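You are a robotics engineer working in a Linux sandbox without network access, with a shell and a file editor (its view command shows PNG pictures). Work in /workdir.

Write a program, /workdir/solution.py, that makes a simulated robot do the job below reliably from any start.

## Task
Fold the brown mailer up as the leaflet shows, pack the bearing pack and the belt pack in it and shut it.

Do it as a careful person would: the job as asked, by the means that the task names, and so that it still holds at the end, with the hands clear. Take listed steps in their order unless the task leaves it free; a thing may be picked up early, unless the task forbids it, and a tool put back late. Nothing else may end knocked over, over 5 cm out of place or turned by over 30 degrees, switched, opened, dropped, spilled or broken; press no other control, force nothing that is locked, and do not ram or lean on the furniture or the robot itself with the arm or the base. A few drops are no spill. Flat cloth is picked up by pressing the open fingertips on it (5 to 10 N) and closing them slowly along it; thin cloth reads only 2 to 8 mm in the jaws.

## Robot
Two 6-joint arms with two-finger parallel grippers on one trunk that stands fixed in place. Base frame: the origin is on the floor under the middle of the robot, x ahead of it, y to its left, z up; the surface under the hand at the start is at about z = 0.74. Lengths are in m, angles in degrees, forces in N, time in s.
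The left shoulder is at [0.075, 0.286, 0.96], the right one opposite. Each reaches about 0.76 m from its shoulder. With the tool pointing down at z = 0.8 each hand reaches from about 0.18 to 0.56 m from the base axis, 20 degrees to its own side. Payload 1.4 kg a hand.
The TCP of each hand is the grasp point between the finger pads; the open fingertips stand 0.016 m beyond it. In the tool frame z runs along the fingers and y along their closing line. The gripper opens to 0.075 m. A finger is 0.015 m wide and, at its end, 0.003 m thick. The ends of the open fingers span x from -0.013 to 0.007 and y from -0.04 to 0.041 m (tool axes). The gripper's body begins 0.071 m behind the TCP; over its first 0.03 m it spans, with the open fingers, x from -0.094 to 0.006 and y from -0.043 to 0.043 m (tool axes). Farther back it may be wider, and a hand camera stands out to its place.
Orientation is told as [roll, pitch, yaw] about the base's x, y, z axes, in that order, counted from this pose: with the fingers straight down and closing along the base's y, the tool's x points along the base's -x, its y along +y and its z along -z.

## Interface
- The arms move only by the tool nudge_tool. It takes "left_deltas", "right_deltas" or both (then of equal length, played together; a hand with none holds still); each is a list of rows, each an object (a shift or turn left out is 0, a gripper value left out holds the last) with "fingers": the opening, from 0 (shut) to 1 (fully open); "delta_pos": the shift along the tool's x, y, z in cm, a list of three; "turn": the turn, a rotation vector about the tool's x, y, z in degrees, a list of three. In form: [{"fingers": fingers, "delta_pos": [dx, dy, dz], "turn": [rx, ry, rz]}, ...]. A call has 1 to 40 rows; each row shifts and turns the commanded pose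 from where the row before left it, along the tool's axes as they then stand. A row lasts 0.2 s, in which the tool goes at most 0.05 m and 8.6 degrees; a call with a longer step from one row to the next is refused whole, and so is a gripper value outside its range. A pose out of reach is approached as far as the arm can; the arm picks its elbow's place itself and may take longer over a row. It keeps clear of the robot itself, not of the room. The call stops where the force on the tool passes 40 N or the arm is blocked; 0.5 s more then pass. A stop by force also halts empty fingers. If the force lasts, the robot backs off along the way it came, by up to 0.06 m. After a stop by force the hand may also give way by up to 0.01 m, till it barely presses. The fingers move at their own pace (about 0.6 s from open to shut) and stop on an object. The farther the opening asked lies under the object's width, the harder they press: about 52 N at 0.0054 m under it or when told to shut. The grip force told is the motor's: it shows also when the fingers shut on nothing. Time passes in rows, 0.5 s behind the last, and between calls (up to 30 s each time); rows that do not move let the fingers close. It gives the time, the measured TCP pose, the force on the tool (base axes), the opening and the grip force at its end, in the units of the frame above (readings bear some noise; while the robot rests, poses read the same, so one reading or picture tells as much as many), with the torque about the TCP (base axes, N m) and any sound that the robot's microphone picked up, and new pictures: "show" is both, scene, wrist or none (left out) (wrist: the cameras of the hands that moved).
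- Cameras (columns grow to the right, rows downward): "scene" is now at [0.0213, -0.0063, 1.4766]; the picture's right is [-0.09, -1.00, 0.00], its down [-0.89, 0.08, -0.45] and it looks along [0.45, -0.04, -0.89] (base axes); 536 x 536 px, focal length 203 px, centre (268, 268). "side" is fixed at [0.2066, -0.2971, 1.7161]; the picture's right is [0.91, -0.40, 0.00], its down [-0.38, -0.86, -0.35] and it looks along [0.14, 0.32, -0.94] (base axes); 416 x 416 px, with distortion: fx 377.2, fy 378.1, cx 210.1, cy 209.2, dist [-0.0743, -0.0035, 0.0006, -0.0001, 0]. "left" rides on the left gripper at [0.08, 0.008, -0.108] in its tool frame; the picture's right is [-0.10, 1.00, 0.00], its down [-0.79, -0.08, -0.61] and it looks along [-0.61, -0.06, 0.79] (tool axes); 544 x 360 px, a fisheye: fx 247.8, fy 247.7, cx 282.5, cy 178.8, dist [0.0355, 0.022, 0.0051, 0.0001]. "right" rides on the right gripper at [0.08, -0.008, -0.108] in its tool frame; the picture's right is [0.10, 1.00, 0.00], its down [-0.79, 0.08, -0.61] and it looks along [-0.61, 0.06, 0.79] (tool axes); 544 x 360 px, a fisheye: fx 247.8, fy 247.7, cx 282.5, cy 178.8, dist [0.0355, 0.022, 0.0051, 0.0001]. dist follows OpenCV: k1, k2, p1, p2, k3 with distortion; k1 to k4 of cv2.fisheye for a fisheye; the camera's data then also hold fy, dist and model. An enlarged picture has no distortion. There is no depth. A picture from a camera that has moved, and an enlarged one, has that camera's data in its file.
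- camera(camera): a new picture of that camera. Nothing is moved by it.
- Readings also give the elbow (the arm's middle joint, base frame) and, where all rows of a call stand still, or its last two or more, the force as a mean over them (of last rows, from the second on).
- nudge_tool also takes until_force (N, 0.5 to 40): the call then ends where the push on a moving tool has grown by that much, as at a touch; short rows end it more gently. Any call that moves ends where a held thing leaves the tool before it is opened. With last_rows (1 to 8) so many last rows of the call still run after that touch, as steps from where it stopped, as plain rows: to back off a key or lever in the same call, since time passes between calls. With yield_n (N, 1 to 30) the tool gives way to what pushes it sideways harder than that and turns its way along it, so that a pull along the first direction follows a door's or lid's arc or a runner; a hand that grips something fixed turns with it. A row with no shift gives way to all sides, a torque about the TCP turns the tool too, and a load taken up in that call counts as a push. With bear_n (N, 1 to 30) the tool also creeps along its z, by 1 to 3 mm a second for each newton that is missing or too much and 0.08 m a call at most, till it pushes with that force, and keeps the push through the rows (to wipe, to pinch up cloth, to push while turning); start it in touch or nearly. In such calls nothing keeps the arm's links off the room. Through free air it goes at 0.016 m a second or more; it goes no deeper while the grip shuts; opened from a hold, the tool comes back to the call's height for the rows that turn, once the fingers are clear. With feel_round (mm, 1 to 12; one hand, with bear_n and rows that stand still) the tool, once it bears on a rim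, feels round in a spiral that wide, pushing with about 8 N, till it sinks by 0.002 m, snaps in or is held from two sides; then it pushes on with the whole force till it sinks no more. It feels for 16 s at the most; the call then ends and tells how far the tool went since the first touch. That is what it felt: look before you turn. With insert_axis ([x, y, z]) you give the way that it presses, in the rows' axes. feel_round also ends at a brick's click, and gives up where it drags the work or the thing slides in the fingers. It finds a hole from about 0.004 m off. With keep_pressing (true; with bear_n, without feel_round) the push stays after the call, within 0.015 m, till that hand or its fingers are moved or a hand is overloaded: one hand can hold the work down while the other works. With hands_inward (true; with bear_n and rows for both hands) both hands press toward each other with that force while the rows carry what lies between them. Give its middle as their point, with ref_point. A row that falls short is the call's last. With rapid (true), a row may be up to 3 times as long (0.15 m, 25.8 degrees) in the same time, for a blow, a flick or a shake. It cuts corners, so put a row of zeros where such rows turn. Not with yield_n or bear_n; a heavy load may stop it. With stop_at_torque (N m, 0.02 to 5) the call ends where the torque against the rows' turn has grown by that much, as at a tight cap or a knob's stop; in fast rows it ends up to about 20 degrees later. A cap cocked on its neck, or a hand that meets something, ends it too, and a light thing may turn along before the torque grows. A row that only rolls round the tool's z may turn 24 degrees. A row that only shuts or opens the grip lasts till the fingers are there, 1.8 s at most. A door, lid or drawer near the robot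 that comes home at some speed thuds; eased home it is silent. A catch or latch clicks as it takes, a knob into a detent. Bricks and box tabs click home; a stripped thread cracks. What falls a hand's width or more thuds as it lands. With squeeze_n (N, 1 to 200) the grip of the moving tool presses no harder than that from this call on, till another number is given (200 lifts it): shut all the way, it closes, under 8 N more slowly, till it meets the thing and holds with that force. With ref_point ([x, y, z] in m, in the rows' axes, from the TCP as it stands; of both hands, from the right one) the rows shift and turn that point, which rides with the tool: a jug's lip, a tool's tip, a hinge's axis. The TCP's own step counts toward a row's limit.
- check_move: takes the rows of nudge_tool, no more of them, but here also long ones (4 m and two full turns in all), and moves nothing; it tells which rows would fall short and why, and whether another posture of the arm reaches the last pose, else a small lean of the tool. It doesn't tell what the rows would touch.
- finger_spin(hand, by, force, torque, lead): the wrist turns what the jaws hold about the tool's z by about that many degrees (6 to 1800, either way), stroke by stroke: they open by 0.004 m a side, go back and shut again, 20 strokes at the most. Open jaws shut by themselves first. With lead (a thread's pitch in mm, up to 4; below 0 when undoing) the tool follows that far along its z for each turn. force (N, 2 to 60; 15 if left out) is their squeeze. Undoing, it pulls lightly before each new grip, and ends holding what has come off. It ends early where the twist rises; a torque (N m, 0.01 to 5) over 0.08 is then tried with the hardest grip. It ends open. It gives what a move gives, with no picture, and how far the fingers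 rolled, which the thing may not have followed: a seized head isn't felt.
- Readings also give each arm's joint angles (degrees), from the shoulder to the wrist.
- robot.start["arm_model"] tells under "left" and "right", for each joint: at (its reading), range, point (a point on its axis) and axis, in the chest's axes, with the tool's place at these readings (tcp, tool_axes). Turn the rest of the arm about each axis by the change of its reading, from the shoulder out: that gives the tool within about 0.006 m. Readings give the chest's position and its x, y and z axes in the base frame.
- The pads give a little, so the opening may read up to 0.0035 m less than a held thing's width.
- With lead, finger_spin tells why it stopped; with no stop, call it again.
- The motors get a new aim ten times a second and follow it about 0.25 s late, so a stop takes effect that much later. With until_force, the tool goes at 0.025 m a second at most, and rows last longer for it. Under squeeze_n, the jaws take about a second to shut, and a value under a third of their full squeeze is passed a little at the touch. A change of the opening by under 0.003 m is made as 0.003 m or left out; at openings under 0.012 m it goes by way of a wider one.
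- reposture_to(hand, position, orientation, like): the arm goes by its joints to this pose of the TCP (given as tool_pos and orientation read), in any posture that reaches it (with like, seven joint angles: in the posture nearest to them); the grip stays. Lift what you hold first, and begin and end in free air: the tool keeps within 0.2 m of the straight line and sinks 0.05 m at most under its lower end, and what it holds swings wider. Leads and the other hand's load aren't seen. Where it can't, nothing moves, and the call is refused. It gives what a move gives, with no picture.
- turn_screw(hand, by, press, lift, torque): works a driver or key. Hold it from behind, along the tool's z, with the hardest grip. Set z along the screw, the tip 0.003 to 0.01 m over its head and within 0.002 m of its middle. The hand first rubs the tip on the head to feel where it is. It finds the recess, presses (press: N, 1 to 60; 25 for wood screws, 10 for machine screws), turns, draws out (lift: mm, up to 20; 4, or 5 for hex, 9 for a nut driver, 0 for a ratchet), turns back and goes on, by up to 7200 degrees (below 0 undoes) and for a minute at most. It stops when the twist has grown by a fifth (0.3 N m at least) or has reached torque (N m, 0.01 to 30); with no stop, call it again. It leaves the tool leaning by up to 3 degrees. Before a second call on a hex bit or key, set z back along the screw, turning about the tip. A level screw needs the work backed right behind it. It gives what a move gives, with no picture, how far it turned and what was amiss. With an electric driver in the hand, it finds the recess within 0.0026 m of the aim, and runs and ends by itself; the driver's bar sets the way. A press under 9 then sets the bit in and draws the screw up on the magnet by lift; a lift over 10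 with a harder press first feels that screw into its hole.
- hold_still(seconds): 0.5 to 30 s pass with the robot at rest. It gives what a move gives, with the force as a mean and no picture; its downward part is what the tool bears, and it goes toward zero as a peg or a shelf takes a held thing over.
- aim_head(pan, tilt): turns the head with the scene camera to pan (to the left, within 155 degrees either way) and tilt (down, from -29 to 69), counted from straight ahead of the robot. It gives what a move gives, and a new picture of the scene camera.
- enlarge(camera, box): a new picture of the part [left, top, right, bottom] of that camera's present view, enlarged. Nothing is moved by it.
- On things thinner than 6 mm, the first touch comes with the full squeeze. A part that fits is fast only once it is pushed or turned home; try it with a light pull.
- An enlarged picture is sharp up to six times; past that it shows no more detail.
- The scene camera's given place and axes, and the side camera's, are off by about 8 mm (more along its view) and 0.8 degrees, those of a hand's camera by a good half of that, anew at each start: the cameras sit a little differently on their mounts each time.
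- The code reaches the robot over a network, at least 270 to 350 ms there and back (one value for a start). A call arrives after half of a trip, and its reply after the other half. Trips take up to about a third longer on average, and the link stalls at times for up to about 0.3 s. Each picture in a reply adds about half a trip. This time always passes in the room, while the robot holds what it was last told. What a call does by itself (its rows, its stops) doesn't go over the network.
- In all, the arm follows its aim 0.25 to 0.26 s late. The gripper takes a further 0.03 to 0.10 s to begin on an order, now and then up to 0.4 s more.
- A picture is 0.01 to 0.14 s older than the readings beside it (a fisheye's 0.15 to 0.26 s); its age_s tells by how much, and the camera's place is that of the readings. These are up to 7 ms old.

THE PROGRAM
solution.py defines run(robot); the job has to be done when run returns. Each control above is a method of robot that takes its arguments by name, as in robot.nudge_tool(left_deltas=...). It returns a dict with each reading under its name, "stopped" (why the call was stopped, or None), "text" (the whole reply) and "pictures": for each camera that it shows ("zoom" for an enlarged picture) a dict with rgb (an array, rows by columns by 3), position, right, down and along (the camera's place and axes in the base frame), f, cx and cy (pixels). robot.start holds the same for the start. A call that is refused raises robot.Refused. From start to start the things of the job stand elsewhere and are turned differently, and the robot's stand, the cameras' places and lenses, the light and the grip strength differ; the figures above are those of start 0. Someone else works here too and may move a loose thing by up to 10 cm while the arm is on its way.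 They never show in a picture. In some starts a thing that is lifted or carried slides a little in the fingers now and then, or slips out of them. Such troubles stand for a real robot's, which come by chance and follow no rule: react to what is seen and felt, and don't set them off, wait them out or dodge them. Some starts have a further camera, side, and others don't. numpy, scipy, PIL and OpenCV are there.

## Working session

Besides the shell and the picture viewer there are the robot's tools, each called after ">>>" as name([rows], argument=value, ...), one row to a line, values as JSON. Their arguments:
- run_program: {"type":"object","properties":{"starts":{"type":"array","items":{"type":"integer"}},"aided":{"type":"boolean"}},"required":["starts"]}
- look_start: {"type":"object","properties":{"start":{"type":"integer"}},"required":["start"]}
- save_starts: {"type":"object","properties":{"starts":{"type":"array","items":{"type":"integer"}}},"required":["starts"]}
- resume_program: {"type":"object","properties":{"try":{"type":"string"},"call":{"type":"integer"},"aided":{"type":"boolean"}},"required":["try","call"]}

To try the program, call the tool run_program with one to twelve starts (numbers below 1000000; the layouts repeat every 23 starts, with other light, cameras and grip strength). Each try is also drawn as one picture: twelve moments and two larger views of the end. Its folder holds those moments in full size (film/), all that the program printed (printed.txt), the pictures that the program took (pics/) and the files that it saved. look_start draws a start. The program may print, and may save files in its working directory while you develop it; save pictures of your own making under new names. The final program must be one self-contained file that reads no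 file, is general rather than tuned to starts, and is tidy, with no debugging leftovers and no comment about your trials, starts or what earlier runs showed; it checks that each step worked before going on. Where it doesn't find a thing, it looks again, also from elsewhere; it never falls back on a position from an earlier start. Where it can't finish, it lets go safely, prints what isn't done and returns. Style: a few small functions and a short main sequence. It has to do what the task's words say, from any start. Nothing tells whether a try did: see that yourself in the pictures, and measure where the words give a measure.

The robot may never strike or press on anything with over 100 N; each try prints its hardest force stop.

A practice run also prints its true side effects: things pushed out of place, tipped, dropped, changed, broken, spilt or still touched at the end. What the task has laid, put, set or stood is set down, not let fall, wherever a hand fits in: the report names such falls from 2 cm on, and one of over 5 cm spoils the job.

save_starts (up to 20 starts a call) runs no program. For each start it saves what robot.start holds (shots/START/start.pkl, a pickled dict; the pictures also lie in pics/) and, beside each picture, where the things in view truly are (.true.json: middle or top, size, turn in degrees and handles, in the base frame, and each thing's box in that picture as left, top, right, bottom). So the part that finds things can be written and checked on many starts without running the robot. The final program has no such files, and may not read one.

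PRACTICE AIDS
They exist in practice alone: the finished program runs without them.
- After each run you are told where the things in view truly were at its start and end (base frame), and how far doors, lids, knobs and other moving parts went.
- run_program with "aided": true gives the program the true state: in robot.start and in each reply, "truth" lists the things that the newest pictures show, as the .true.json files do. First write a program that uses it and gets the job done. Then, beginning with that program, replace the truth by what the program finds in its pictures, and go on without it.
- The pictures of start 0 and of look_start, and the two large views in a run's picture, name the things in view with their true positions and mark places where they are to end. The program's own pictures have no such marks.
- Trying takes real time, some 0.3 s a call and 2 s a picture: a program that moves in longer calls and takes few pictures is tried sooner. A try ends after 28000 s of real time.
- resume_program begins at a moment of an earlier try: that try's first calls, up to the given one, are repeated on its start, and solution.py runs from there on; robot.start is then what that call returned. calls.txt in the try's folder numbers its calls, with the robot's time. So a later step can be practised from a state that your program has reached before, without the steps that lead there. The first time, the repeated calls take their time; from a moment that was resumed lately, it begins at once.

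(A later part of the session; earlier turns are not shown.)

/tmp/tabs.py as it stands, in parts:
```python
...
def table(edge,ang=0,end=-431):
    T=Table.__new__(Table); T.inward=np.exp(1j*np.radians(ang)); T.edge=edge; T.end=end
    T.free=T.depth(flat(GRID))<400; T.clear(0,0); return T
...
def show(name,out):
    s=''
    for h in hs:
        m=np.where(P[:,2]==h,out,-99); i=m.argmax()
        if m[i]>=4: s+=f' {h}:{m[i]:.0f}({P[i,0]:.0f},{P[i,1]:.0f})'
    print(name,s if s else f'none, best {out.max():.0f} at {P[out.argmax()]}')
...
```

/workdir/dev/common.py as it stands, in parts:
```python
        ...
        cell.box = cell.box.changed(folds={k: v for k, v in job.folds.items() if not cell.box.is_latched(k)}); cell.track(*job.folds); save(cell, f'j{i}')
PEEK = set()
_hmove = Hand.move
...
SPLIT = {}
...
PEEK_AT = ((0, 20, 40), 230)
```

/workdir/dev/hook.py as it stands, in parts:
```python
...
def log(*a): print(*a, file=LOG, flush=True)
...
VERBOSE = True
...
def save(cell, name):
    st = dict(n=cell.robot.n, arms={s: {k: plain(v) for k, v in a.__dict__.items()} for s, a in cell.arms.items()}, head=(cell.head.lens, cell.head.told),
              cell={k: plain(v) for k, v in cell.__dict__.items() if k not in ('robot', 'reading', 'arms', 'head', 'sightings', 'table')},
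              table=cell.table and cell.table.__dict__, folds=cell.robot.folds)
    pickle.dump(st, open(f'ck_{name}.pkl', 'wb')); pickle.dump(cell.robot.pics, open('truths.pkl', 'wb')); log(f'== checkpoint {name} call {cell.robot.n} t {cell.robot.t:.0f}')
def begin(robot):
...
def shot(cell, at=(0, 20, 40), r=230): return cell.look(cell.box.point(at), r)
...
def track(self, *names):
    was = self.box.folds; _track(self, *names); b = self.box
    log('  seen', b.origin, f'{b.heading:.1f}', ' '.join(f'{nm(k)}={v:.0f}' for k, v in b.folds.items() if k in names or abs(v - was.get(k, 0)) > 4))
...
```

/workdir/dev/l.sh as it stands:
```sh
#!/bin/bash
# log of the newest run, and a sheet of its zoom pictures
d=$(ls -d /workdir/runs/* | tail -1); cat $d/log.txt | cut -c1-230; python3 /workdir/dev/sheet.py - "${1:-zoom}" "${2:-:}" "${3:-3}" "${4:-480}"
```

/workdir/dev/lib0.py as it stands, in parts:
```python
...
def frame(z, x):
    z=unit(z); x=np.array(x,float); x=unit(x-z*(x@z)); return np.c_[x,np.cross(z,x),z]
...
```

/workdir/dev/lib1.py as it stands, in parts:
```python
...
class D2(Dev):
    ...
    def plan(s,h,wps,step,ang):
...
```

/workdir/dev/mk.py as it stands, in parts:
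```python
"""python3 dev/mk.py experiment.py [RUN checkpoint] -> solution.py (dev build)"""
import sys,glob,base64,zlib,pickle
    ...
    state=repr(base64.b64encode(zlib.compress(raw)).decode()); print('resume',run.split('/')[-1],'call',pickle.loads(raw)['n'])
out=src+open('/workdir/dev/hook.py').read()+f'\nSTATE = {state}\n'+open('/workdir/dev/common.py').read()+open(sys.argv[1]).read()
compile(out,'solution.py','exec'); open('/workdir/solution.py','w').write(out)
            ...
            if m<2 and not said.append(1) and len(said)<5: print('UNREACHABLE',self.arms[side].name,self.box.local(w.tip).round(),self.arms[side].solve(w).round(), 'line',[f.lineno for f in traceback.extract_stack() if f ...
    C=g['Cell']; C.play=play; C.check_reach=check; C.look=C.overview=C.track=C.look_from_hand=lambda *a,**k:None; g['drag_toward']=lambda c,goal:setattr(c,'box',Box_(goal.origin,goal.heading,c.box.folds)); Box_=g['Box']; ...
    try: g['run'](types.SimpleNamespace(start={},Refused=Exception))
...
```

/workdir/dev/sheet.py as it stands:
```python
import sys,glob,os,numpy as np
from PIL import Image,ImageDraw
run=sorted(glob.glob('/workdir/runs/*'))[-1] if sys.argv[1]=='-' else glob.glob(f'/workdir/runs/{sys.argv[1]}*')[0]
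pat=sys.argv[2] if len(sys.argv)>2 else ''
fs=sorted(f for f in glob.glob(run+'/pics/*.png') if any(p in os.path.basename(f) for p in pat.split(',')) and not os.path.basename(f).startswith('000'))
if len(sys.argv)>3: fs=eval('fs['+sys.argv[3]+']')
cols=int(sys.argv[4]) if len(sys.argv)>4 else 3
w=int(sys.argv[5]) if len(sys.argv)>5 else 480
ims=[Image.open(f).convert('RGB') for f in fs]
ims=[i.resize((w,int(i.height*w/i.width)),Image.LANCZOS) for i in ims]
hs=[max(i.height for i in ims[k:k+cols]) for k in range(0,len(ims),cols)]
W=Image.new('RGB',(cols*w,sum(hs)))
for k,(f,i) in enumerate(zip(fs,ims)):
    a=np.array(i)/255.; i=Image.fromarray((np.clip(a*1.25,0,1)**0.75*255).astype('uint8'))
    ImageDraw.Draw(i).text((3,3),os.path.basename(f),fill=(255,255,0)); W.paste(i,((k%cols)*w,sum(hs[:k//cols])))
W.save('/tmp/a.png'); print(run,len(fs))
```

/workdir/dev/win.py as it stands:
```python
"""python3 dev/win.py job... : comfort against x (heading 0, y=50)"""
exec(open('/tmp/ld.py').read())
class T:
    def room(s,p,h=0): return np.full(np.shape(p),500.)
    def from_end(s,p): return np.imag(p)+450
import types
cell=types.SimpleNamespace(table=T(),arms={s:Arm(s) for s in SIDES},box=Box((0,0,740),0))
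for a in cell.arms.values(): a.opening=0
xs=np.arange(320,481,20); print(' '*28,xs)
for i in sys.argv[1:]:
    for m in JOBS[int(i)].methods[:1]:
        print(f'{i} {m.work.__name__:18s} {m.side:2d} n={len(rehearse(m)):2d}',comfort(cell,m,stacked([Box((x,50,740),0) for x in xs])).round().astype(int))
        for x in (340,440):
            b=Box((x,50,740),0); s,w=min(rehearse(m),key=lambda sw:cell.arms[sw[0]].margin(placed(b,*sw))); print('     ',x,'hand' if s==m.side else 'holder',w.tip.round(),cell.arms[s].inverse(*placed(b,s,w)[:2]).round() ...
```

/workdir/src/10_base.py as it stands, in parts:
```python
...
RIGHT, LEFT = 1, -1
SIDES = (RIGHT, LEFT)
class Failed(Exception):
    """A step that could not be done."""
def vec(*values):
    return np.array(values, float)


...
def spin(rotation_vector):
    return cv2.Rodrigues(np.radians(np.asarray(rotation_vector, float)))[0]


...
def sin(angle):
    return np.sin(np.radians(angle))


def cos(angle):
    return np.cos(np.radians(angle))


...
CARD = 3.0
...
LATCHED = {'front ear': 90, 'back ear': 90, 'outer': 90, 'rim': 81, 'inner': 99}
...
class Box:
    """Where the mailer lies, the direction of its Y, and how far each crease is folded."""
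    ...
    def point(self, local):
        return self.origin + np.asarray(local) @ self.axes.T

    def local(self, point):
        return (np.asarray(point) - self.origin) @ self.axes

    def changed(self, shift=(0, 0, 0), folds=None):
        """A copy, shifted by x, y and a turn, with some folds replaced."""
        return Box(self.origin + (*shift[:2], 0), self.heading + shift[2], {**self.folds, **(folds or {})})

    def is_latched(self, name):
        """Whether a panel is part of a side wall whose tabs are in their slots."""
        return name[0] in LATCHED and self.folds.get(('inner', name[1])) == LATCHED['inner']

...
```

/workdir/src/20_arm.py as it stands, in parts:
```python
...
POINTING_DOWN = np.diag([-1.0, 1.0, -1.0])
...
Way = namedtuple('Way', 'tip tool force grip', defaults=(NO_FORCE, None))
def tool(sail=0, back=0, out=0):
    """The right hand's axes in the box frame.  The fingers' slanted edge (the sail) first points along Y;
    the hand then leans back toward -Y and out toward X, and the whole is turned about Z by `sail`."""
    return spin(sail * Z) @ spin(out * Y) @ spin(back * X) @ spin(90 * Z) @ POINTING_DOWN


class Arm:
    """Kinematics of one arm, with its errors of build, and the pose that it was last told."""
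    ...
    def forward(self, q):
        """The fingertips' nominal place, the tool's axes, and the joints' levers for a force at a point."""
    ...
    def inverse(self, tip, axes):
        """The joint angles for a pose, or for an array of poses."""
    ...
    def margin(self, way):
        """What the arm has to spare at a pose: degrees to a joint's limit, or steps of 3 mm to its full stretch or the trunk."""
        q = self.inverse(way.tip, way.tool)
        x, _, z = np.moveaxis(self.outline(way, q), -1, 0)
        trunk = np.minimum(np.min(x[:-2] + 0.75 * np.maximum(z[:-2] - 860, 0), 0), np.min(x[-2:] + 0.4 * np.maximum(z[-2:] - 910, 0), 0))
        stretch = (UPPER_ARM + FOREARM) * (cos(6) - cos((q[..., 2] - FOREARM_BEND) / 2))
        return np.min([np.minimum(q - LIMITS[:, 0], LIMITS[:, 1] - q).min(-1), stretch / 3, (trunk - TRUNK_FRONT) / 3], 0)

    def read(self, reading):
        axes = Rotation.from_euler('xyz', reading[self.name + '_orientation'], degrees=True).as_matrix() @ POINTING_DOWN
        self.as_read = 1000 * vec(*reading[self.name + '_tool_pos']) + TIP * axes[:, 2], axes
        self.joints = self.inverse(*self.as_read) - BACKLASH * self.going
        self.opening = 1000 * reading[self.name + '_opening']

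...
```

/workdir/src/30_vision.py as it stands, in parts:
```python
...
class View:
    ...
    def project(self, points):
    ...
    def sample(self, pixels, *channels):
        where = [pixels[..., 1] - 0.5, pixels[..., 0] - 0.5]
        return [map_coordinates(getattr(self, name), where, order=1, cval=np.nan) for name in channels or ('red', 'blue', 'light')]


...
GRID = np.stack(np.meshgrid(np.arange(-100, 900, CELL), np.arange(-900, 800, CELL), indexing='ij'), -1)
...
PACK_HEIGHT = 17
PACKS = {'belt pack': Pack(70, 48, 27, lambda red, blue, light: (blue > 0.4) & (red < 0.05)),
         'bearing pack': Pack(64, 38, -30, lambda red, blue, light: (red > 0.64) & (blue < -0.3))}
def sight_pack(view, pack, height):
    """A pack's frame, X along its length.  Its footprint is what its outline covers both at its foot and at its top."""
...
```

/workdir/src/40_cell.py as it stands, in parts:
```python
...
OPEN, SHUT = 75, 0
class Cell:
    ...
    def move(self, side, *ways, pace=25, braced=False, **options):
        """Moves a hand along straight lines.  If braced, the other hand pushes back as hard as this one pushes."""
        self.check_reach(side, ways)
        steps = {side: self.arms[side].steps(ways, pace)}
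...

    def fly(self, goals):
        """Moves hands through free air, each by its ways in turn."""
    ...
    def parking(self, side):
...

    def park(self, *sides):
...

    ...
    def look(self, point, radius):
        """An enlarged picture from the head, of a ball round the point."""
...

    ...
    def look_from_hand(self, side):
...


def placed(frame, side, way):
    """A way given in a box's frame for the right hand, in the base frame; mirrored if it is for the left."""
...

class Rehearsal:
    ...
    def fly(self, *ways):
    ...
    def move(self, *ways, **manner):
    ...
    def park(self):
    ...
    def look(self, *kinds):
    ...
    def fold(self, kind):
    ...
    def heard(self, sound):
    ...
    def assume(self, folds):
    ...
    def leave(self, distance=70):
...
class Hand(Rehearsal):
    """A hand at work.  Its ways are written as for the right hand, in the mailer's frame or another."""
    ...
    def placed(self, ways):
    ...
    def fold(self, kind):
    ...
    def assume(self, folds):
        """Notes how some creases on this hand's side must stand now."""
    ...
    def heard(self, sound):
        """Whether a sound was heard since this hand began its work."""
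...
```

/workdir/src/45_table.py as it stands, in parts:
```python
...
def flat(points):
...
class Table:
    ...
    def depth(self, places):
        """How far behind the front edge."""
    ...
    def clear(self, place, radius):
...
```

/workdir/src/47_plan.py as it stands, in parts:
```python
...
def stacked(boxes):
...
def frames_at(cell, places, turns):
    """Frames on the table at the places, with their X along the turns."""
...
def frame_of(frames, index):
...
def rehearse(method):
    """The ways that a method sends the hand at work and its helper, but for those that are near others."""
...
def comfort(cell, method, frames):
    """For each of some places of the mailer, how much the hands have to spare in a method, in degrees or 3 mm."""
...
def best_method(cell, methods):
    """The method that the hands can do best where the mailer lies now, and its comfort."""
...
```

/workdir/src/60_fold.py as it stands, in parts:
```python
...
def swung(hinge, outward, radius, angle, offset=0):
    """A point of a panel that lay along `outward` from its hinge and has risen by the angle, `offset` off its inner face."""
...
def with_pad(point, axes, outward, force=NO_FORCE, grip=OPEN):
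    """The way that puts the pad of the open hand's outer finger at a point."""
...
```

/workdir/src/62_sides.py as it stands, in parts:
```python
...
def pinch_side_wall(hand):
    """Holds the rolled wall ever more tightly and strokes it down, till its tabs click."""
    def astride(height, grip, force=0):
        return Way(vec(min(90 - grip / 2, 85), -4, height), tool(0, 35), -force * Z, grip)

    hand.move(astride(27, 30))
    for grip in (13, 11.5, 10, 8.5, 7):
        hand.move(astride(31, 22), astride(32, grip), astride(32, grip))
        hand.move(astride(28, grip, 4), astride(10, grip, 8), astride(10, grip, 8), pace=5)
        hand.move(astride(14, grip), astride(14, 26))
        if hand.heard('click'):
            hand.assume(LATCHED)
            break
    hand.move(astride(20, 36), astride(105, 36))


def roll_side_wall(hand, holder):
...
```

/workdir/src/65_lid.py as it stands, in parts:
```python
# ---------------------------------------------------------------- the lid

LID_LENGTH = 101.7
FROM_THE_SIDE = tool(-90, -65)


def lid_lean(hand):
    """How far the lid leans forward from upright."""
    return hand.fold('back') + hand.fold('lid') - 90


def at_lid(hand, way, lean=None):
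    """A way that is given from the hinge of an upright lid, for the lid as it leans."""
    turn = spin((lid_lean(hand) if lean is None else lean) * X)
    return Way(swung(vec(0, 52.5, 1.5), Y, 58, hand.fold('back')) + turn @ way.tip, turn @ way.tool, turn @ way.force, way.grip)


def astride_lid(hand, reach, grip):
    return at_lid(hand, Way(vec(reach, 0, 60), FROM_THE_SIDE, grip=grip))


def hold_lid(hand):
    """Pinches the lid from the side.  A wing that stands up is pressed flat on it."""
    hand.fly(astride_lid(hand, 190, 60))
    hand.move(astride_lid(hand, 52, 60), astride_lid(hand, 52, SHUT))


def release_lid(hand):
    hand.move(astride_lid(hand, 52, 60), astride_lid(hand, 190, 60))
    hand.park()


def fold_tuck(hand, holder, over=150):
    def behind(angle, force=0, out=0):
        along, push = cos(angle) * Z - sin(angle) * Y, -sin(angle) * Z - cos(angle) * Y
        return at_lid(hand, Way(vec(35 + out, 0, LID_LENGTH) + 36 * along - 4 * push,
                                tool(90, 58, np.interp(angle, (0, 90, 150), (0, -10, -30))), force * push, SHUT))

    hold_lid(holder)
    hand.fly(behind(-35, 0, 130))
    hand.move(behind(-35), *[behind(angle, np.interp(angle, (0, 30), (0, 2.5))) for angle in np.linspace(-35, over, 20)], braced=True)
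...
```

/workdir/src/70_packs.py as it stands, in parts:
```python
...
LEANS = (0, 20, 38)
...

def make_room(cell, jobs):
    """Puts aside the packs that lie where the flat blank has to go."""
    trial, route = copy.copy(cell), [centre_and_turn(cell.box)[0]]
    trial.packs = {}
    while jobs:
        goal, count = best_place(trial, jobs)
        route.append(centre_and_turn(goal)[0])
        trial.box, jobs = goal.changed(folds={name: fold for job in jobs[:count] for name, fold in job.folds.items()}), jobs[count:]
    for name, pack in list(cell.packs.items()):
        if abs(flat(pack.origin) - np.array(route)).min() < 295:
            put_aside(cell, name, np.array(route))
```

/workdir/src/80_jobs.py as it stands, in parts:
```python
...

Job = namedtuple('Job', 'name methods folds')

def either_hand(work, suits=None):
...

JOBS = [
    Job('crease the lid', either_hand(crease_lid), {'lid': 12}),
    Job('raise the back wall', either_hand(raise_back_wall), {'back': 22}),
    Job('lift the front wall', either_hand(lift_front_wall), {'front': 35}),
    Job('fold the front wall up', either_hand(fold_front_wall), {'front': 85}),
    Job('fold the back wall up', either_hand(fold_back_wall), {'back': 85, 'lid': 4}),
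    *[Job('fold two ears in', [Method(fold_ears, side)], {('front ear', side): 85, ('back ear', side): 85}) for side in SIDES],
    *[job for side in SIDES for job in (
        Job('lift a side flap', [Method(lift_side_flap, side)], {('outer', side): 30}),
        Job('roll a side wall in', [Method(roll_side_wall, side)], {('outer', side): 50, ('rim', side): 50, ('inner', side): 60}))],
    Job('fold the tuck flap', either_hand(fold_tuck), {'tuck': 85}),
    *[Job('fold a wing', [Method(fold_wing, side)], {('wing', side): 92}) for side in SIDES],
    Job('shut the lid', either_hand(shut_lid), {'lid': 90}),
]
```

```bash
cd /workdir && python3 - <<'EOF'
import re
p='src/70_packs.py'; s=open(p).read()
head=s[:s.index('LEANS =')]
new='''LEANS, PACKING_LEAN = (0, 18, 33, 40), 33


def over_pack(lean, height, grip=None):
    return Way(vec(0, 0, height), tool(90, lean), grip=grip)


def reach_down(lean):
    return lambda hand, helper=None: hand.move(over_pack(lean, 70, OPEN), over_pack(lean, 8))


def grasp_comfort(cell, side, lean, frames):
    """The hand's comfort over some places of a pack.  It is less where the hand leans toward the mailer."""
    camera = flat(frames.origin + side * (100 + 1.5 * lean) * frames.axes[..., 0])
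    apart = abs(camera - flat(cell.box.origin)) if cell.box.folds.get('back', 0) > 45 else np.inf
    return np.minimum(comfort(cell, Method(reach_down(lean), side), frames), np.maximum((apart - 150) / 3, ENOUGH - 1))


def grasp_frame(cell, name, side, lean):
    """The pack's frame, turned end for end if that suits the hand better, and the hand's comfort there."""
    frames = [cell.packs[name].changed((0, 0, turn)) for turn in (0, 180)]
    comforts = grasp_comfort(cell, side, lean, stacked(frames))
    return frames[comforts.argmax()], comforts.max()


def find_packs(cell, views, names):
    """Notes where those of the named packs lie that the views show.  Tells whether they showed all."""
    found = {name: next(filter(None, (sight_pack(view, PACKS[name], cell.box.origin[2]) for view in views)), None) for name in names}
    for name in filter(found.get, names):
        cell.packs[name] = found[name]
        cell.table.clear(flat(found[name].origin), 70)
    return all(found.values())


def look_for_pack(cell, name):
    """Looks where a pack lay last, then from the parked hands, then all over the table."""
    def views():
        if name in cell.packs:
            yield cell.look(cell.packs[name].origin, 200)
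        yield from map(cell.look_from_hand, SIDES)
        yield from (cell.look(vec(420, y, cell.box.origin[2]), 300) for y in (0, -350, 350))
        for side in SIDES:
            for x, y in ((330, 420), (430, 300), (330, 150)):
                cell.fly({side: [Way(vec(x, -y * side, 980), POINTING_DOWN, grip=OPEN)]})
                yield cell.look_from_hand(side)
            cell.park(side)

    if not any(find_packs(cell, [view], [name]) for view in views()):
        raise Failed(f'the {name} was not found')
    cell.park(*SIDES)


def check_hold(hand, name):
    if abs(hand.arm.opening - PACKS[name].width) > 7:
        raise Failed(f'the {name} is not in the hand')


def pick_up(cell, name, side, lean):
    """Goes over the pack till the hand's camera shows it right below, and lifts it."""
    for _ in range(4):
        hand = Hand(cell, side, grasp_frame(cell, name, side, lean)[0])
        hand.fly(over_pack(lean, 70, OPEN))
        if not find_packs(cell, [cell.look_from_hand(side)], [name]):
            raise Failed(f'the {name} is not where it was')
        if np.linalg.norm(cell.packs[name].origin - hand.frame.origin) < 25:
            break
    hand = Hand(cell, side, grasp_frame(cell, name, side, lean)[0])
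    hand.move(over_pack(lean, 35), over_pack(lean, 20), over_pack(lean, 3), over_pack(lean, 3), pace=12)
    hand.move(over_pack(lean, 3, SHUT), over_pack(lean, 3))
    check_hold(hand, name)
    hand.move(over_pack(lean, 38))


def set_down(hand, name, lean, height):
    """Carries the held pack over the origin of the hand's frame, at a height, and lowers it there."""
    hand.move(over_pack(lean, height), pace=35)
    check_hold(hand, name)
    hand.move(over_pack(lean, 15), over_pack(lean, 2), over_pack(lean, 2), pace=12)
    hand.move(over_pack(lean, 2, PACKS[name].width + 12), over_pack(lean, 2))
    hand.move(over_pack(lean, max(height, 70)))
    hand.park()
    hand.cell.packs[name] = hand.frame


def put_aside(cell, name, route, least=-1000):
    """Moves a pack to a free spot as far as need be from the mailer's route, and turns it handily for packing."""
    places = flat(GRID[::5, ::5]).ravel()
    others = [abs(places - flat(pack.origin)) - 50 for other, pack in cell.packs.items() if other != name]
    places = places[(np.min([cell.table.room(places), *others], 0) > 50) & (cell.table.depth(places) > 45)]
    places, turns = (part.ravel() for part in np.meshgrid(places, np.exp(1j * np.radians([-70, -35, 0, 35, 70]))))
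    worth = np.minimum(abs(places[:, None] - route).min(1), 335) - 0.1 * abs(places - flat(cell.packs[name].origin))
    plans = []
    for side in SIDES:
        frames = frames_at(cell, places, side * turns * (flat(cell.arms[side].shoulder) - places))
        for_packing = grasp_comfort(cell, side, PACKING_LEAN, frames)
        for lean in LEANS:
            ease = np.minimum(np.minimum(for_packing, grasp_comfort(cell, side, lean, frames)), grasp_frame(cell, name, side, lean)[1])
            scores = np.where(ease > ENOUGH + 1, worth + 4 * np.minimum(ease, 10) - lean / 2, -np.inf)
            plans.append((scores.max(), side, lean, frame_of(frames, scores.argmax())))
    score, side, lean, spot = max(plans, key=lambda plan: plan[0])
    if score > least:
        pick_up(cell, name, side, lean)
        hand = Hand(cell, side, spot)
        hand.fly(over_pack(lean, 38))
        set_down(hand, name, lean, 38)


'''
tail=s[s.index('def make_room'):].rstrip()
tail=tail.replace('''        if abs(flat(pack.origin) - np.array(route)).min() < 295:
            put_aside(cell, name, np.array(route))''','''        apart = abs(flat(pack.origin) - np.array(route)).min()
        if apart < 295:
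            put_aside(cell, name, np.array(route), apart + 20)''')
tail+='''


def reach_berths(hand, helper):
    hand.move(*[Way(vec(x, 0, height), tool(0, PACKING_LEAN), grip=60) for x in (-30, 30) for height in (5, 85)])


def is_packed(cell, name):
    """Whether most of a pack's top is seen inside the mailer."""
    view, pack = cell.look(cell.box.origin, 150), PACKS[name]
    points = cell.box.point([(x, y, CARD + PACK_HEIGHT) for x in range(-76, 77, 2) for y in range(-48, 49, 2)])
    return 4 * pack.is_its_colour(*view.sample(view.project(points))).sum() > 0.45 * pack.length * pack.width


def stow(cell, jobs):
    """Fetches a pack and lays it in the mailer, carrying it low and round the lid.  Tells whether it lies there."""
    name = jobs[0].name
    if not is_packed(cell, name):
        look_for_pack(cell, name)
        if max(grasp_frame(cell, name, side, PACKING_LEAN)[1] for side in SIDES) < ENOUGH:
            put_aside(cell, name, flat(cell.box.origin[None]))
        side = max(SIDES, key=lambda side: grasp_frame(cell, name, side, PACKING_LEAN)[1])
        bring_within_reach(cell, [jobs[0]._replace(methods=[Method(reach_berths, side)]), *jobs[1:]])
        pick_up(cell, name, side, PACKING_LEAN)
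        x, y, _ = cell.box.local(cell.packs[name].origin)
        round_lid = [(np.sign(x) * 250, 60, 38)] * (y > 60) + [(np.sign(x) * 190, -10, 38)]
        ways = [placed(cell.box, side, Way(vec(*point) * (side, 1, 1), tool(0, PACKING_LEAN))) for point in round_lid]
        cell.fly({side: [way for way in ways if cell.arms[side].margin(way) > 2] or [cell.parking(side)]})
        cell.track()
        cell.move(side, cell.arms[side].aim._replace(tip=cell.arms[side].aim.tip * (1, 1, 0) + (cell.box.origin[2] + 85) * Z))
        set_down(Hand(cell, side, Box(cell.box.point((PACKS[name].berth, 0, CARD)), cell.box.heading - 90 * side)), name, PACKING_LEAN, 82)
        cell.track()
        if not is_packed(cell, name):
            return False
    cell.packs.pop(name, None)
    return True


'''
open(p,'w').write(head+new+tail)

p='src/65_lid.py'
open(p,'w').write('''# ---------------------------------------------------------------- the lid

LID_LENGTH = 101.7
FROM_THE_SIDE = tool(90, 70)


def lid_lean(hand):
    """How far the lid leans forward from upright."""
    return hand.fold('back') + hand.fold('lid') - 90


def at_lid(hand, way, lean=None):
    """A way that is given from the hinge of an upright lid, for the lid as it leans."""
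    turn = spin((lid_lean(hand) if lean is None else lean) * X)
    return Way(swung(vec(0, 52.5, 1.5), Y, 58, hand.fold('back')) + turn @ way.tip, turn @ way.tool, turn @ way.force, way.grip)


def astride_lid(hand, reach, grip, lean=None, gap=0, force=0):
    """The fingers on both sides of the lid; the hind one is nearer to it by the gap."""
    way = at_lid(hand, Way(vec(reach, -gap, 50), FROM_THE_SIDE, grip=grip), lean)
    return way._replace(force=-force * Z)


def hold_lid(hand):
    """Pinches the lid and its flat wing from the side."""
    hand.fly(astride_lid(hand, 180, 60))
    hand.move(astride_lid(hand, 54, 60), astride_lid(hand, 54, SHUT))
    hand.move(astride_lid(hand, 54, SHUT, force=5))


def release_lid(hand, lean=None):
    """Opens so that a wing that was pressed flat can rise."""
    hand.move(*[astride_lid(hand, 54, grip, lean, max(grip / 2 - 5, 0)) for grip in (SHUT, 25, 50, OPEN, OPEN)], astride_lid(hand, 180, OPEN, lean, 30))


def fold_tuck(hand, holder, over=160):
    def behind(angle, force=0, out=0):
        along, push = cos(angle) * Z - sin(angle) * Y, -sin(angle) * Z - cos(angle) * Y
        return at_lid(hand, Way(vec(30 + out, 0, LID_LENGTH) + 36 * along - 4 * push,
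                                tool(90, 58, np.interp(angle, (0, 90, 150), (0, -10, -30))), force * push, SHUT))

    hold_lid(holder)
    hand.look()
    hand.fly(behind(-35, 0, 130))
    hand.move(behind(-35), *[behind(angle, np.interp(angle, (0, 30), (0, 2.5))) for angle in np.linspace(-35, over, 20)], braced=True)
    hand.move(*[behind(angle) for angle in np.linspace(over, 45, 8)], behind(45, 0, 130), braced=True)
    hand.park()
    release_lid(holder)
    holder.park()


def press_wing_flat(hand):
    """Sweeps the wing round with the near finger, till the two fingers can pinch it flat on the lid."""
    def behind(angle, force=0, out=0):
        along, push = cos(angle) * X - sin(angle) * Y, -sin(angle) * X - cos(angle) * Y
        return at_lid(hand, with_pad(vec(77 + out, 0, 52) + 32 * along - 4 * push, FROM_THE_SIDE, -Y, force * push, 60))

    hand.fly(behind(-30, 0, 80))
    hand.move(behind(-30), *[behind(angle, np.interp(angle, (0, 30), (0, 1.8))) for angle in range(-20, 101, 10)],
              astride_lid(hand, 52, 60)._replace(force=-1.2 * X), astride_lid(hand, 54, SHUT), braced=True)
    hand.move(astride_lid(hand, 54, SHUT, force=5))


def fold_wings(hand, holder):
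    """Each hand in turn holds the lid while the other folds a wing.  The last one also bends the lid forward."""
    hold_lid(holder)
    hand.look()
    press_wing_flat(hand)
    release_lid(holder)
    press_wing_flat(holder)
    release_lid(hand)
    hand.park()
    holder.move(*[astride_lid(holder, 54, SHUT, lean, force=5) for lean in (10, 20, 30, 40, 50, 60, 50, 40, 30, 22)])
    release_lid(holder, 22)
    holder.park()


def shut_lid(hand, helper):
    """One fingertip leads the lid down while the other bends the tuck flap in, till that is past the front wall."""
    def over_corner(lean, upright=0, clear=(0, 0, 0), force=0):
        axes = tool(90, 20, np.interp(lean, (25, 72), (10, 22)) + upright)
        return at_lid(hand, with_pad(vec(10, 2, 70) + clear, axes, Y, -force * Y, 36), lean)

    start = lid_lean(hand)
    hand.fly(over_corner(start, clear=(70, 10, 70)))
    hand.move(over_corner(start, clear=(0, 10, 60)), over_corner(start, clear=(0, 8, 25)), pace=15)
    hand.move(*[over_corner(lean, clear=(0, 0, np.interp(lean, (start, 50), (20, 0))), force=1) for lean in np.linspace(start, 72, 12)], pace=15)
    hand.move(over_corner(73, 25, force=1), over_corner(75, 55, force=1.5),
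              *[over_corner(lean, lean - 20, (0, 0, (lean - 75) / 1.5), force) for lean, force in ((80, 2), (85, 3), (90, 5), (93, 8), (93, 8))], pace=15)
    hand.leave()


''')
p='src/80_jobs.py'; s=open(p).read()
s=s.replace("Job = namedtuple('Job', 'name methods folds')","""def fold(cell, jobs):
    \"\"\"Does the first of the jobs, and tells whether its creases stand as they should.\"\"\"
    job, method = jobs[0], bring_within_reach(cell, jobs)
    method.work(Hand(cell, method.side), Hand(cell, -method.side))
    cell.box = cell.box.changed(folds={name: angle for name, angle in job.folds.items() if not cell.box.is_latched(name)})
    cell.track(*job.folds)
    return all(cell.box.folds[name] >= least for name, least in job.least.items())


Job = namedtuple('Job', 'name methods folds least do', defaults=({}, {}, fold))""")
s=s[:s.index('JOBS = [')]+'''JOBS = [
    Job('crease the lid', either_hand(crease_lid), {'lid': 12}, {'lid': 6}),
    Job('raise the back wall', either_hand(raise_back_wall), {'back': 22}, {'back': 10}),
    Job('lift the front wall', either_hand(lift_front_wall), {'front': 35}, {'front': 20}),
    Job('fold the front wall up', either_hand(fold_front_wall), {'front': 85}, {'front': 70}),
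    Job('fold the back wall up', either_hand(fold_back_wall), {'back': 85, 'lid': 4}, {'back': 68}),
    *[Job('fold two ears in', [Method(fold_ears, side)], {('front ear', side): 85, ('back ear', side): 85},
          {('front ear', side): 68, ('back ear', side): 68}) for side in SIDES],
    *[job for side in SIDES for job in (
        Job('lift a side flap', [Method(lift_side_flap, side)], {('outer', side): 30}, {('outer', side): 16}),
        Job('roll a side wall in', [Method(roll_side_wall, side)], {('outer', side): 50, ('rim', side): 50, ('inner', side): 60},
            {('inner', side): LATCHED['inner']}))],
    *[Job(name, either_hand(reach_berths), do=stow) for name in PACKS],
    Job('fold the tuck flap', either_hand(fold_tuck), {'tuck': 88}, {'tuck': 70}),
    Job('fold the wings', either_hand(fold_wings), {'lid': 28, ('wing', RIGHT): 92, ('wing', LEFT): 92}, {('wing', side): 80 for side in SIDES}),
    Job('shut the lid', either_hand(shut_lid), {'lid': 90}, {'lid': 82}),
]
'''
open(p,'w').write(s)

p='src/62_sides.py'; s=open(p).read()
s=s.replace("""        if hand.heard('click'):
            hand.assume(LATCHED)
            break
    hand.move(astride(20, 36), astride(105, 36))
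""","""        if hand.heard('click'):
            break
    hand.move(astride(20, 36), astride(105, 36))
    if hand.heard('click'):
        hand.assume(LATCHED)
""")
open(p,'w').write(s)

p='dev/common.py'; s=open(p).read()
s=s[:s.index('def do(')]+'''_bring = bring_within_reach
def bring_within_reach(cell, jobs):
    m = _bring(cell, jobs); log('--', jobs[0].name, m.work.__name__, m.side, f'{best_method(cell, jobs[0].methods)[1]:.0f}')
    if jobs[0] in JOBS: save(cell, f'pre{len(JOBS) - len(jobs)}')
    return m
def do(cell, first, last=None):
    for i in range(first, (last or first) + 1):
        ok = JOBS[i].do(cell, JOBS[i:]); save(cell, f'j{i}')
        if not ok and hasattr(cell.robot.r, 'nudge_tool'): raise Failed('not done: ' + JOBS[i].name)
'''+s[s.index('PEEK = set()'):]
open(p,'w').write(s)
p='dev/mk.py'; s=open(p).read()
s=s.replace("g['find_packs']=lambda *a:True;","g['find_packs']=g['look_for_pack']=lambda *a:True; flip=itertools.cycle((False,True)); g['is_packed']=lambda *a:next(flip);")
open(p,'w').write(s)
EOF
cat /tmp/ld.py; python3 dev/win.py 11 13 14 15
```

```text
import os,pickle,time,glob,json,sys; os.chdir('/tmp')
for f in sorted(glob.glob('/workdir/src/*.py')): exec(compile(open(f).read(),f,'exec'))
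np.set_printoptions(precision=1,suppress=True,linewidth=200)
def loadviews(f):
    out=[]
    for lens,eye,axes,r,b,l in pickle.load(open(f,'rb')):
        v=View.__new__(View); v.lens,v.eye,v.axes=lens,eye,axes; v.red,v.blue,v.light=(x.astype('float32') for x in (r,b,l)); out.append(v)
    return out
                             [320 340 360 380 400 420 440 460 480]
11 reach_berths        1 n= 4 [-1  5 12 19 20 20 18 14 10]
      340 hand [-30.   0.   5.] [ 60.  47.  93.  22. 118.  56.]
      440 hand [-30.   0.  85.] [ 50.  50.  68.  40. 115.  45.]
13 fold_tuck           1 n= 7 [-12 -10  -9  -7  -6  -4  -3  -2  -1]
      340 holder [180.  57. 109.] [ -15.   38.  103.   71.   24. -128.]
      440 holder [180.  57. 109.] [ -11.   55.   70.   81.   22. -121.]
14 fold_wings          1 n=13 [-12 -10 -24 -21 -18 -16 -13 -11 -18]
      340 holder [180.  13.  94.] [ -19.   29.  126.   55.   21. -145.]
      440 holder [180.  13.  94.] [ -14.   40.  103.   54.   19. -131.]
15 shut_lid            1 n=10 [ -1   5   0  -6  -6 -11 -10 -10 -10]
      340 hand [ 10.  47. 192.] [ 42.  48.  44.  79.  71. -45.]
      440 hand [ 80.  46. 202.] [ 29.  64.  14.  98.  69. -59.]
```

```bash
cd /workdir && python3 - <<'EOF'
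p='src/65_lid.py'; s=open(p).read()
s=s.replace("FROM_THE_SIDE = tool(90, 70)\n","")
s=s.replace('''def astride_lid(''','''def from_the_side(reach):
    return tool(90, np.interp(reach, (60, 150), (68, 52)))


def astride_lid(''',1)
s=s.replace("Way(vec(reach, -gap, 50), FROM_THE_SIDE, grip=grip)","Way(vec(reach, -gap, 50), from_the_side(reach), grip=grip)")
s=s.replace("astride_lid(hand, 180, 60)","astride_lid(hand, 150, 60)").replace("astride_lid(hand, 180, OPEN, lean, 30)","astride_lid(hand, 145, OPEN, lean, 30)")
s=s.replace("""        return at_lid(hand, with_pad(vec(77 + out, 0, 52) + 32 * along - 4 * push, FROM_THE_SIDE, -Y, force * push, 60))

    hand.fly(behind(-30, 0, 80))""","""        point = vec(77 + out, 0, 52) + 32 * along - 4 * push
        return at_lid(hand, with_pad(point, from_the_side(point[0]), -Y, force * push, 60))

    hand.fly(behind(-30, 0, 50))""")
s=s.replace("""    start = lid_lean(hand)
    hand.fly(over_corner(start, clear=(70, 10, 70)))
    hand.move(over_corner(start, clear=(0, 10, 60)), over_corner(start, clear=(0, 8, 25)), pace=15)
""","""    start = max(lid_lean(hand), 20)
    hand.fly(over_corner(start, clear=(20, 14, 48)))
    hand.move(over_corner(start, clear=(0, 10, 25)), pace=15)
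""")
open(p,'w').write(s)
EOF
cat > dev/win.py <<'EOF'
"""python3 dev/win.py job... : comfort against x (heading 0, y=YY)"""
exec(open('/tmp/ld.py').read())
class T:
    def room(s,p,h=0): return np.full(np.shape(p),500.)
    def from_end(s,p): return np.imag(p)+450
import types
cell=types.SimpleNamespace(table=T(),arms={s:Arm(s) for s in SIDES},box=Box((0,0,740),0))
for a in cell.arms.values(): a.opening=0
xs=np.arange(320,481,20); print(' '*28,xs); YY=float(os.environ.get('YY',20)); HH=float(os.environ.get('HH',0))
for i in sys.argv[1:]:
    for m in JOBS[int(i)].methods[:1]:
        print(f'{i} {m.work.__name__:18s} {m.side:2d} n={len(rehearse(m)):2d}',comfort(cell,m,stacked([Box((x,YY,740),HH) for x in xs])).round().astype(int))
        for x in (360,440):
            b=Box((x,YY,740),HH); s,w=min(rehearse(m),key=lambda sw:cell.arms[sw[0]].margin(placed(b,*sw))); print('     ',x,'hand' if s==m.side else 'holder',w.tip.round(),cell.arms[s].inverse(*placed(b,s,w)[:2]).round())
EOF
python3 dev/win.py 13 14 15
```

```text
                             [320 340 360 380 400 420 440 460 480]
13 fold_tuck           1 n= 7 [20 20 20 20 20 20 20 13  7]
      360 holder [ 54.  24. 107.] [ 13.  22. 129.  -2.  26. -59.]
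      440 hand [160.  77. 189.] [  4.  40.  70.  61.  32. -83.]
14 fold_wings          1 n=13 [-22 -14  -8  -2   3   8  13   9   3]
      360 holder [54. 16. 84.] [ 18.  44. 159. -96.  39. -76.]
      440 holder [54. 16. 84.] [ 14.  43. 141. -75.  34. -78.]
15 shut_lid            1 n= 8 [-1  6 11 17 20 20 17 12  6]
      360 hand [ 10. -18.  69.] [ 64.  26. 136. -28. 120. -48.]
      440 hand [ 34.  -2. 122.] [ 35.  44.  66.  60.  73. -54.]
```

```bash
cd /workdir && sed -i 's/for lean in (10, 20, 30, 40, 50, 60, 50, 40, 30, 22)/for lean in (10, 20, 30, 40, 50, 58, 45, 33, 22)/' src/65_lid.py && cat > dev/x.py <<'EOF'
_set = set_down
def set_down(hand, name, lean, height):
    shot(hand.cell, (0, 0, 40), 260); _set(hand, name, lean, height)
def run(robot):
    global VERBOSE, PEEK_AT; VERBOSE = False; PEEK_AT = ((0, 20, 80), 200)
    cell = begin(robot)
    cell.box = cell.box.changed(folds={(k, s): v for k, v in LATCHED.items() for s in SIDES})
    do(cell, 11, 12)
    SPLIT['fold_tuck'] = 7; VERBOSE = True
    do(cell, 13)
EOF
python3 dev/mk.py dev/x.py 066 j10
```

```text
resume 066_start0 call 276
DRY: 
         ~~~~~~~~^^^^^^^^^^^^^^^^^^^^^^^^^^^^^^^^^^^^^^^^^^^^^^^^^^^
  File "solution.py", line 1688, in run
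    do(cell, 11, 12)
    ~~^^^^^^^^^^^^^^
  File "solution.py", line 1668, in do
    ok = JOBS[i].do(cell, JOBS[i:]); save(cell, f'j{i}')
  File "solution.py", line 1534, in stow
    round_lid = [(np.sign(x) * 250, 60, 38)] * (y > 60) + [(np.sign(x) * 190, -10, 38)]
                ~~~~~~~~~~~~~~~~~~~~~~~~~~~~~^~~~~~~~~~
TypeError: can't multiply sequence by non-int of type 'numpy.bool'

dry run: worst margin 8 ('right', array([339., 302.,  70.])) lowest body [39, 'right', array([339., 302.,   3.])]
```

```bash
cd /workdir && sed -i 's/round_lid = \[(np.sign(x) \* 250, 60, 38)\] \* (y > 60) + /round_lid = ([(np.sign(x) * 250, 60, 38)] if y > 60 else []) + /' src/70_packs.py && python3 dev/mk.py dev/x.py 066 j10; cat /tmp/log.txt
```

```text
resume 066_start0 call 276
dry run: worst margin 8 ('right', array([339., 302.,  70.])) lowest body [39, 'left', array([-332.,  -92.,    3.])]
-- belt pack reach_berths 1 18
-- bearing pack reach_berths -1 18
-- fold the tuck flap fold_tuck 1 20
```

>>> resume_program(try="066_start0", call=276, aided=true)

```text
start 0: the program crashed; ended at 749 s after 19 calls; force stops 0; side effects: none; picture: runs/068_start0/film.png
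truly, at the start (base frame, m): brown mailer middle [0.391, -0.078, 0.741], turned -73.0 degrees; bearing pack middle [0.341, 0.198, 0.748], turned -30.0 degrees; brown mailer inside top [0.395, -0.077, 0.743], turned -73.0 degrees; belt pack middle [0.318, -0.303, 0.748], turned -83.0 degrees; brown mailer right front ear middle [0.347, -0.205, 0.741], turned to -0.0 degrees (shut 90.0, open 0.0); brown mailer left front ear middle [0.283, 0.001, 0.741], turned to -0.0 degrees (shut 90.0, open 0.0); brown mailer left inner wall middle [0.337, 0.095, 0.741], turned to 0.0 degrees (shut 90.0, open 0.0); brown mailer left wall top middle [0.347, 0.065, 0.741], turned to 0.0 degrees (shut 90.0, open 0.0); brown mailer right outer wall middle [0.426, -0.19, 0.741], turned to -0.0 degrees (shut 90.0, open 0.0); brown mailer right wall top middle [0.436, -0.221, 0.741], turned to 0.0 degrees (shut 90.0, open 0.0); brown mailer left outer wall middle [0.356, 0.034, 0.741], turned to -0.0 degrees (shut 90.0, open 0.0); brown mailer front wall middle [0.314, -0.102, 0.741], turned to 0.0 degrees (shut 90.0, open 0.0); brown mailer right inner wall middle [0.445, -0.252, 0.741], turned to 0.0 degrees (shut 90.0, open 0.0); brown mailer left back ear middle [0.436, 0.049, 0.741], turned to 0.0 degrees (shut 90.0, open 0.0); brown mailer right back ear middle [0.5, -0.157, 0.741], turned to 0.0 degrees (shut 90.0, open 0.0); brown mailer back wall middle [0.469, -0.054, 0.741], turned to -0.0 degrees (shut 90.0, open 0.0)
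truly, at the end (base frame, m): brown mailer middle [0.381, 0.044, 0.741], turned -91.0 degrees; bearing pack middle [0.301, 0.347, 0.748], turned 11.0 degrees; brown mailer inside top [0.385, 0.044, 0.743], turned -91.0 degrees; belt pack middle [0.379, 0.014, 0.751], turned -4.0 degrees; brown mailer left wall top middle [0.383, 0.129, 0.8], turned to 80.8 degrees (shut 90.0, open 0.0); brown mailer left front ear middle [0.354, 0.13, 0.769], turned to 89.5 degrees (shut 90.0, open 0.0); brown mailer left lid wing middle [0.436, 0.141, 0.851], turned to 0.0 degrees (shut 90.0, open 0.0); brown mailer left outer wall middle [0.383, 0.133, 0.771], turned to 89.6 degrees (shut 90.0, open 0.0); silicone sock middle [0.323, 0.498, 0.75], turned -90.0 degrees; brown mailer left inner wall middle [0.383, 0.125, 0.772], turned to 98.4 degrees (shut 90.0, open 0.0); brown mailer left back ear middle [0.413, 0.129, 0.769], turned to 89.5 degrees (shut 90.0, open 0.0); brown mailer right lid wing middle [0.431, -0.055, 0.851], turned to 0.2 degrees (shut 90.0, open 0.0); brown mailer right wall top middle [0.379, -0.041, 0.8], turned to 80.6 degrees (shut 90.0, open 0.0); brown mailer front wall middle [0.329, 0.045, 0.77], turned to 90.9 degrees (shut 90.0, open 0.0); brown mailer right front ear middle [0.35, -0.04, 0.769], turned to 89.5 degrees (shut 90.0, open 0.0); brown mailer tuck flap middle [0.433, 0.043, 0.927], turned to -0.3 degrees (shut 90.0, open 0.0)
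truly, parts that move: brown mailer right front ear turns from 90 (shut) to 0 (open) degrees: -0 at the start, -0 to 90 on the way, 89.5 at the end; brown mailer left front ear turns from 90 (shut) to 0 (open) degrees: -0 at the start, -0 to 90.1 on the way, 89.5 at the end; brown mailer left inner wall turns from 90 (shut) to 0 (open) degrees: 0 at the start, 0 to 100.3 on the way, 98.4 at the end; brown mailer left wall top turns from 90 (shut) to 0 (open) degrees: 0 at the start, -0.1 to 99.6 on the way, 80.8 at the end; brown mailer right outer wall turns from 90 (shut) to 0 (open) degrees: -0 at the start, -0 to 90.4 on the way, 89.6 at the end; brown mailer right wall top turns from 90 (shut) to 0 (open) degrees: 0 at the start, 0 to 98 on the way, 80.6 at the end; brown mailer left outer wall turns from 90 (shut) to 0 (open) degrees: -0 at the start, -0 to 90.4 on the way, 89.6 at the end; brown mailer front wall turns from 90 (shut) to 0 (open) degrees: 0 at the start, 0 to 91.3 on the way, 90.9 at the end
Traceback (most recent call last):
  File "solution.py", line 1688, in run
    do(cell, 11, 12)
    ~~^^^^^^^^^^^^^^
  File "solution.py", line 1669, in do
    if not ok and hasattr(cell.robot.r, 'nudge_tool'): raise Failed('not done: ' + JOBS[i].name)
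                                                       ^^^^^^^^^^^^^^^^^^^^^^^^^^^^^^^^^^^^^^^^^
<run_path>.Failed: not done: belt pack
```

```bash
cd /workdir && dev/l.sh zoom : 3 450
```

```text
  [277] TRUE [0.379, 0.045, 0.741] -2.0 tilt 0 front=91 backEL=90 frontEL=90 frontER=90 innerL=98 outerL=90 rimL=81 rimR=80
  [278] TRUE 
-- belt pack reach_berths 1 18
  [281] TRUE lid=3
  [286] TRUE back=89 innerR=99 outerR=90
  seen [380.2  38.9 740.3] -2.9 
  [288] TRUE back=89
  [294] TRUE [0.381, 0.044, 0.741] -1.0 tilt 0 
  seen [382.9  38.4 740.3] -1.8 
  [295] TRUE 
== checkpoint j11 call 295 t 748
/workdir/runs/068_start0 7
```

View /tmp/a.png

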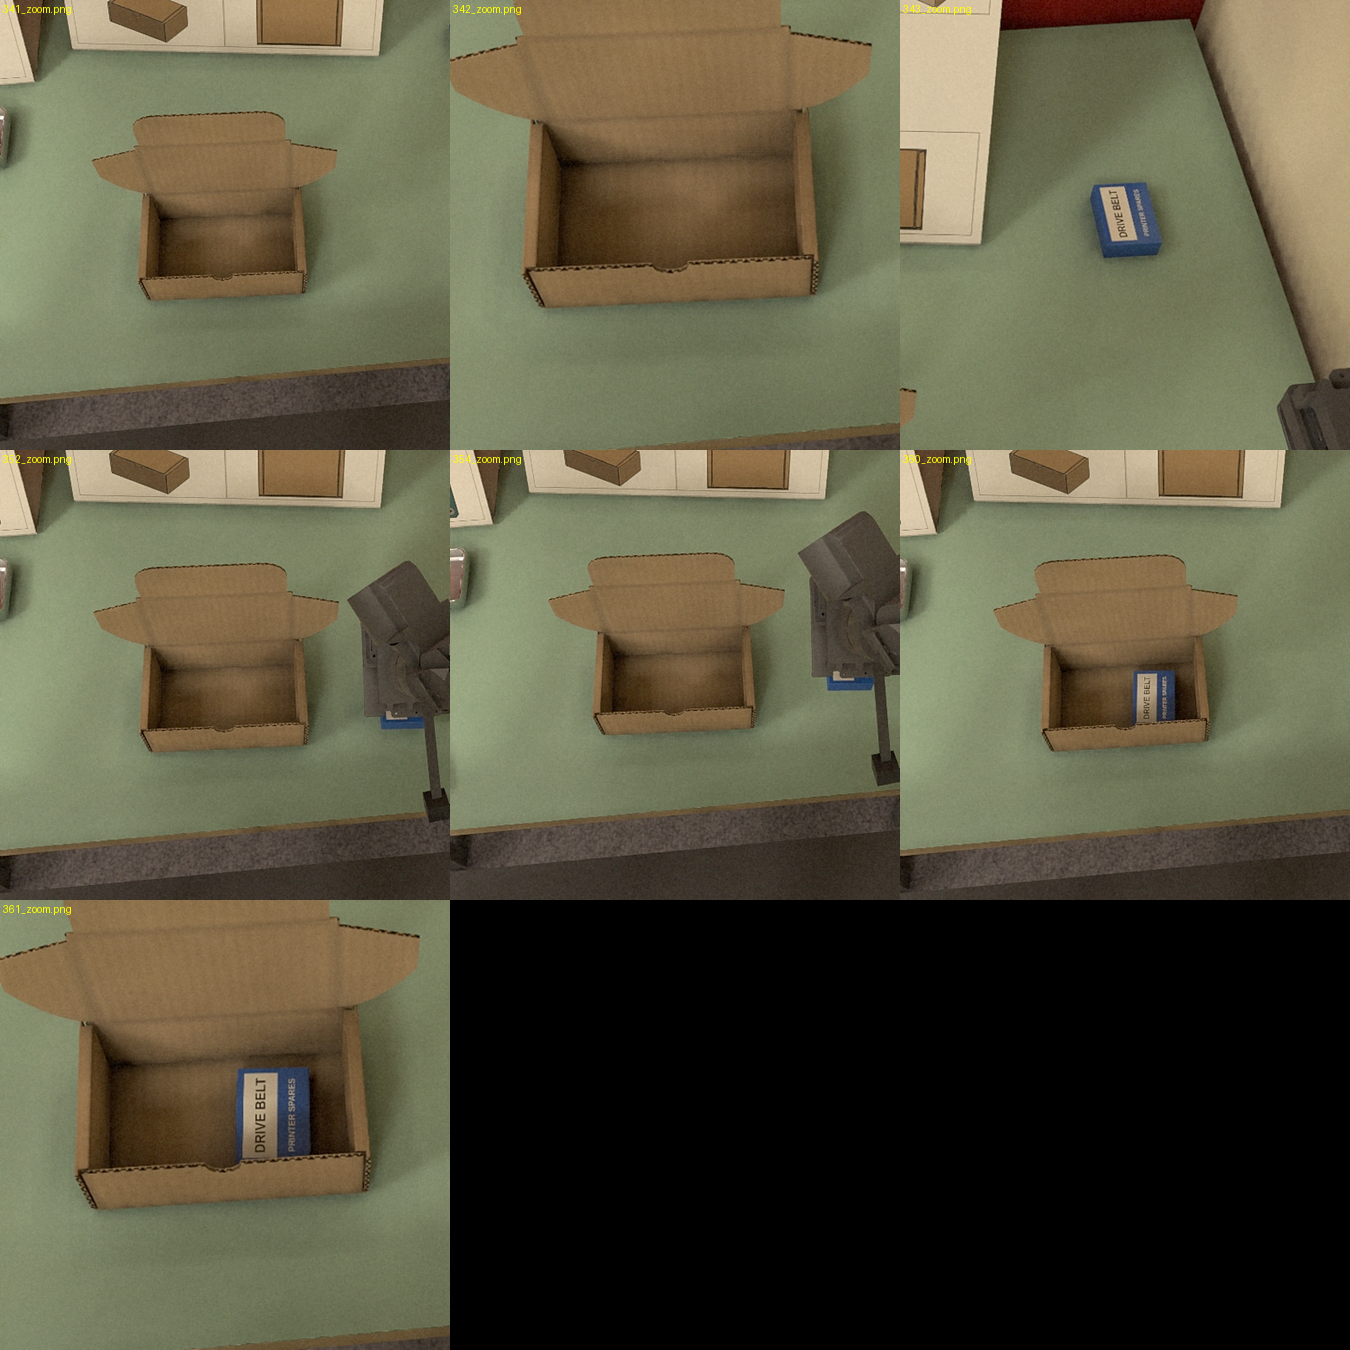

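```bash
cd /workdir && sed -i 's/> 0.45 \* pack.length \* pack.width/> 0.15 * pack.length * pack.width/; s/Whether most of a pack.s top is seen inside the mailer/Whether a pack'"'"'s colour is seen inside the mailer/' src/70_packs.py && cat >> dev/common.py <<'EOF'
def is_packed(cell, name):
    view, pack = cell.look(cell.box.origin, 150), PACKS[name]
    points = cell.box.point([(x, y, CARD + PACK_HEIGHT) for x in range(-76, 77, 2) for y in range(-48, 49, 2)])
    share = 4 * pack.is_its_colour(*view.sample(view.project(points))).sum() / (pack.length * pack.width); log(f'  {name} share {share:.2f}')
    return share > 0.15
EOF
cat > dev/x.py <<'EOF'
def run(robot):
    global VERBOSE, PEEK_AT; VERBOSE = False; PEEK_AT = ((0, 20, 80), 200)
    cell = begin(robot); cell.packs.pop('belt pack')
    do(cell, 12)
    SPLIT['fold_tuck'] = 7; VERBOSE = True
    do(cell, 13)
EOF
python3 dev/mk.py dev/x.py 068 j11
```

```text
resume 068_start0 call 295
dry run: worst margin 14 ('left', array([-319., -103.,   44.])) lowest body [39, 'left', array([-319., -103.,    3.])]
```

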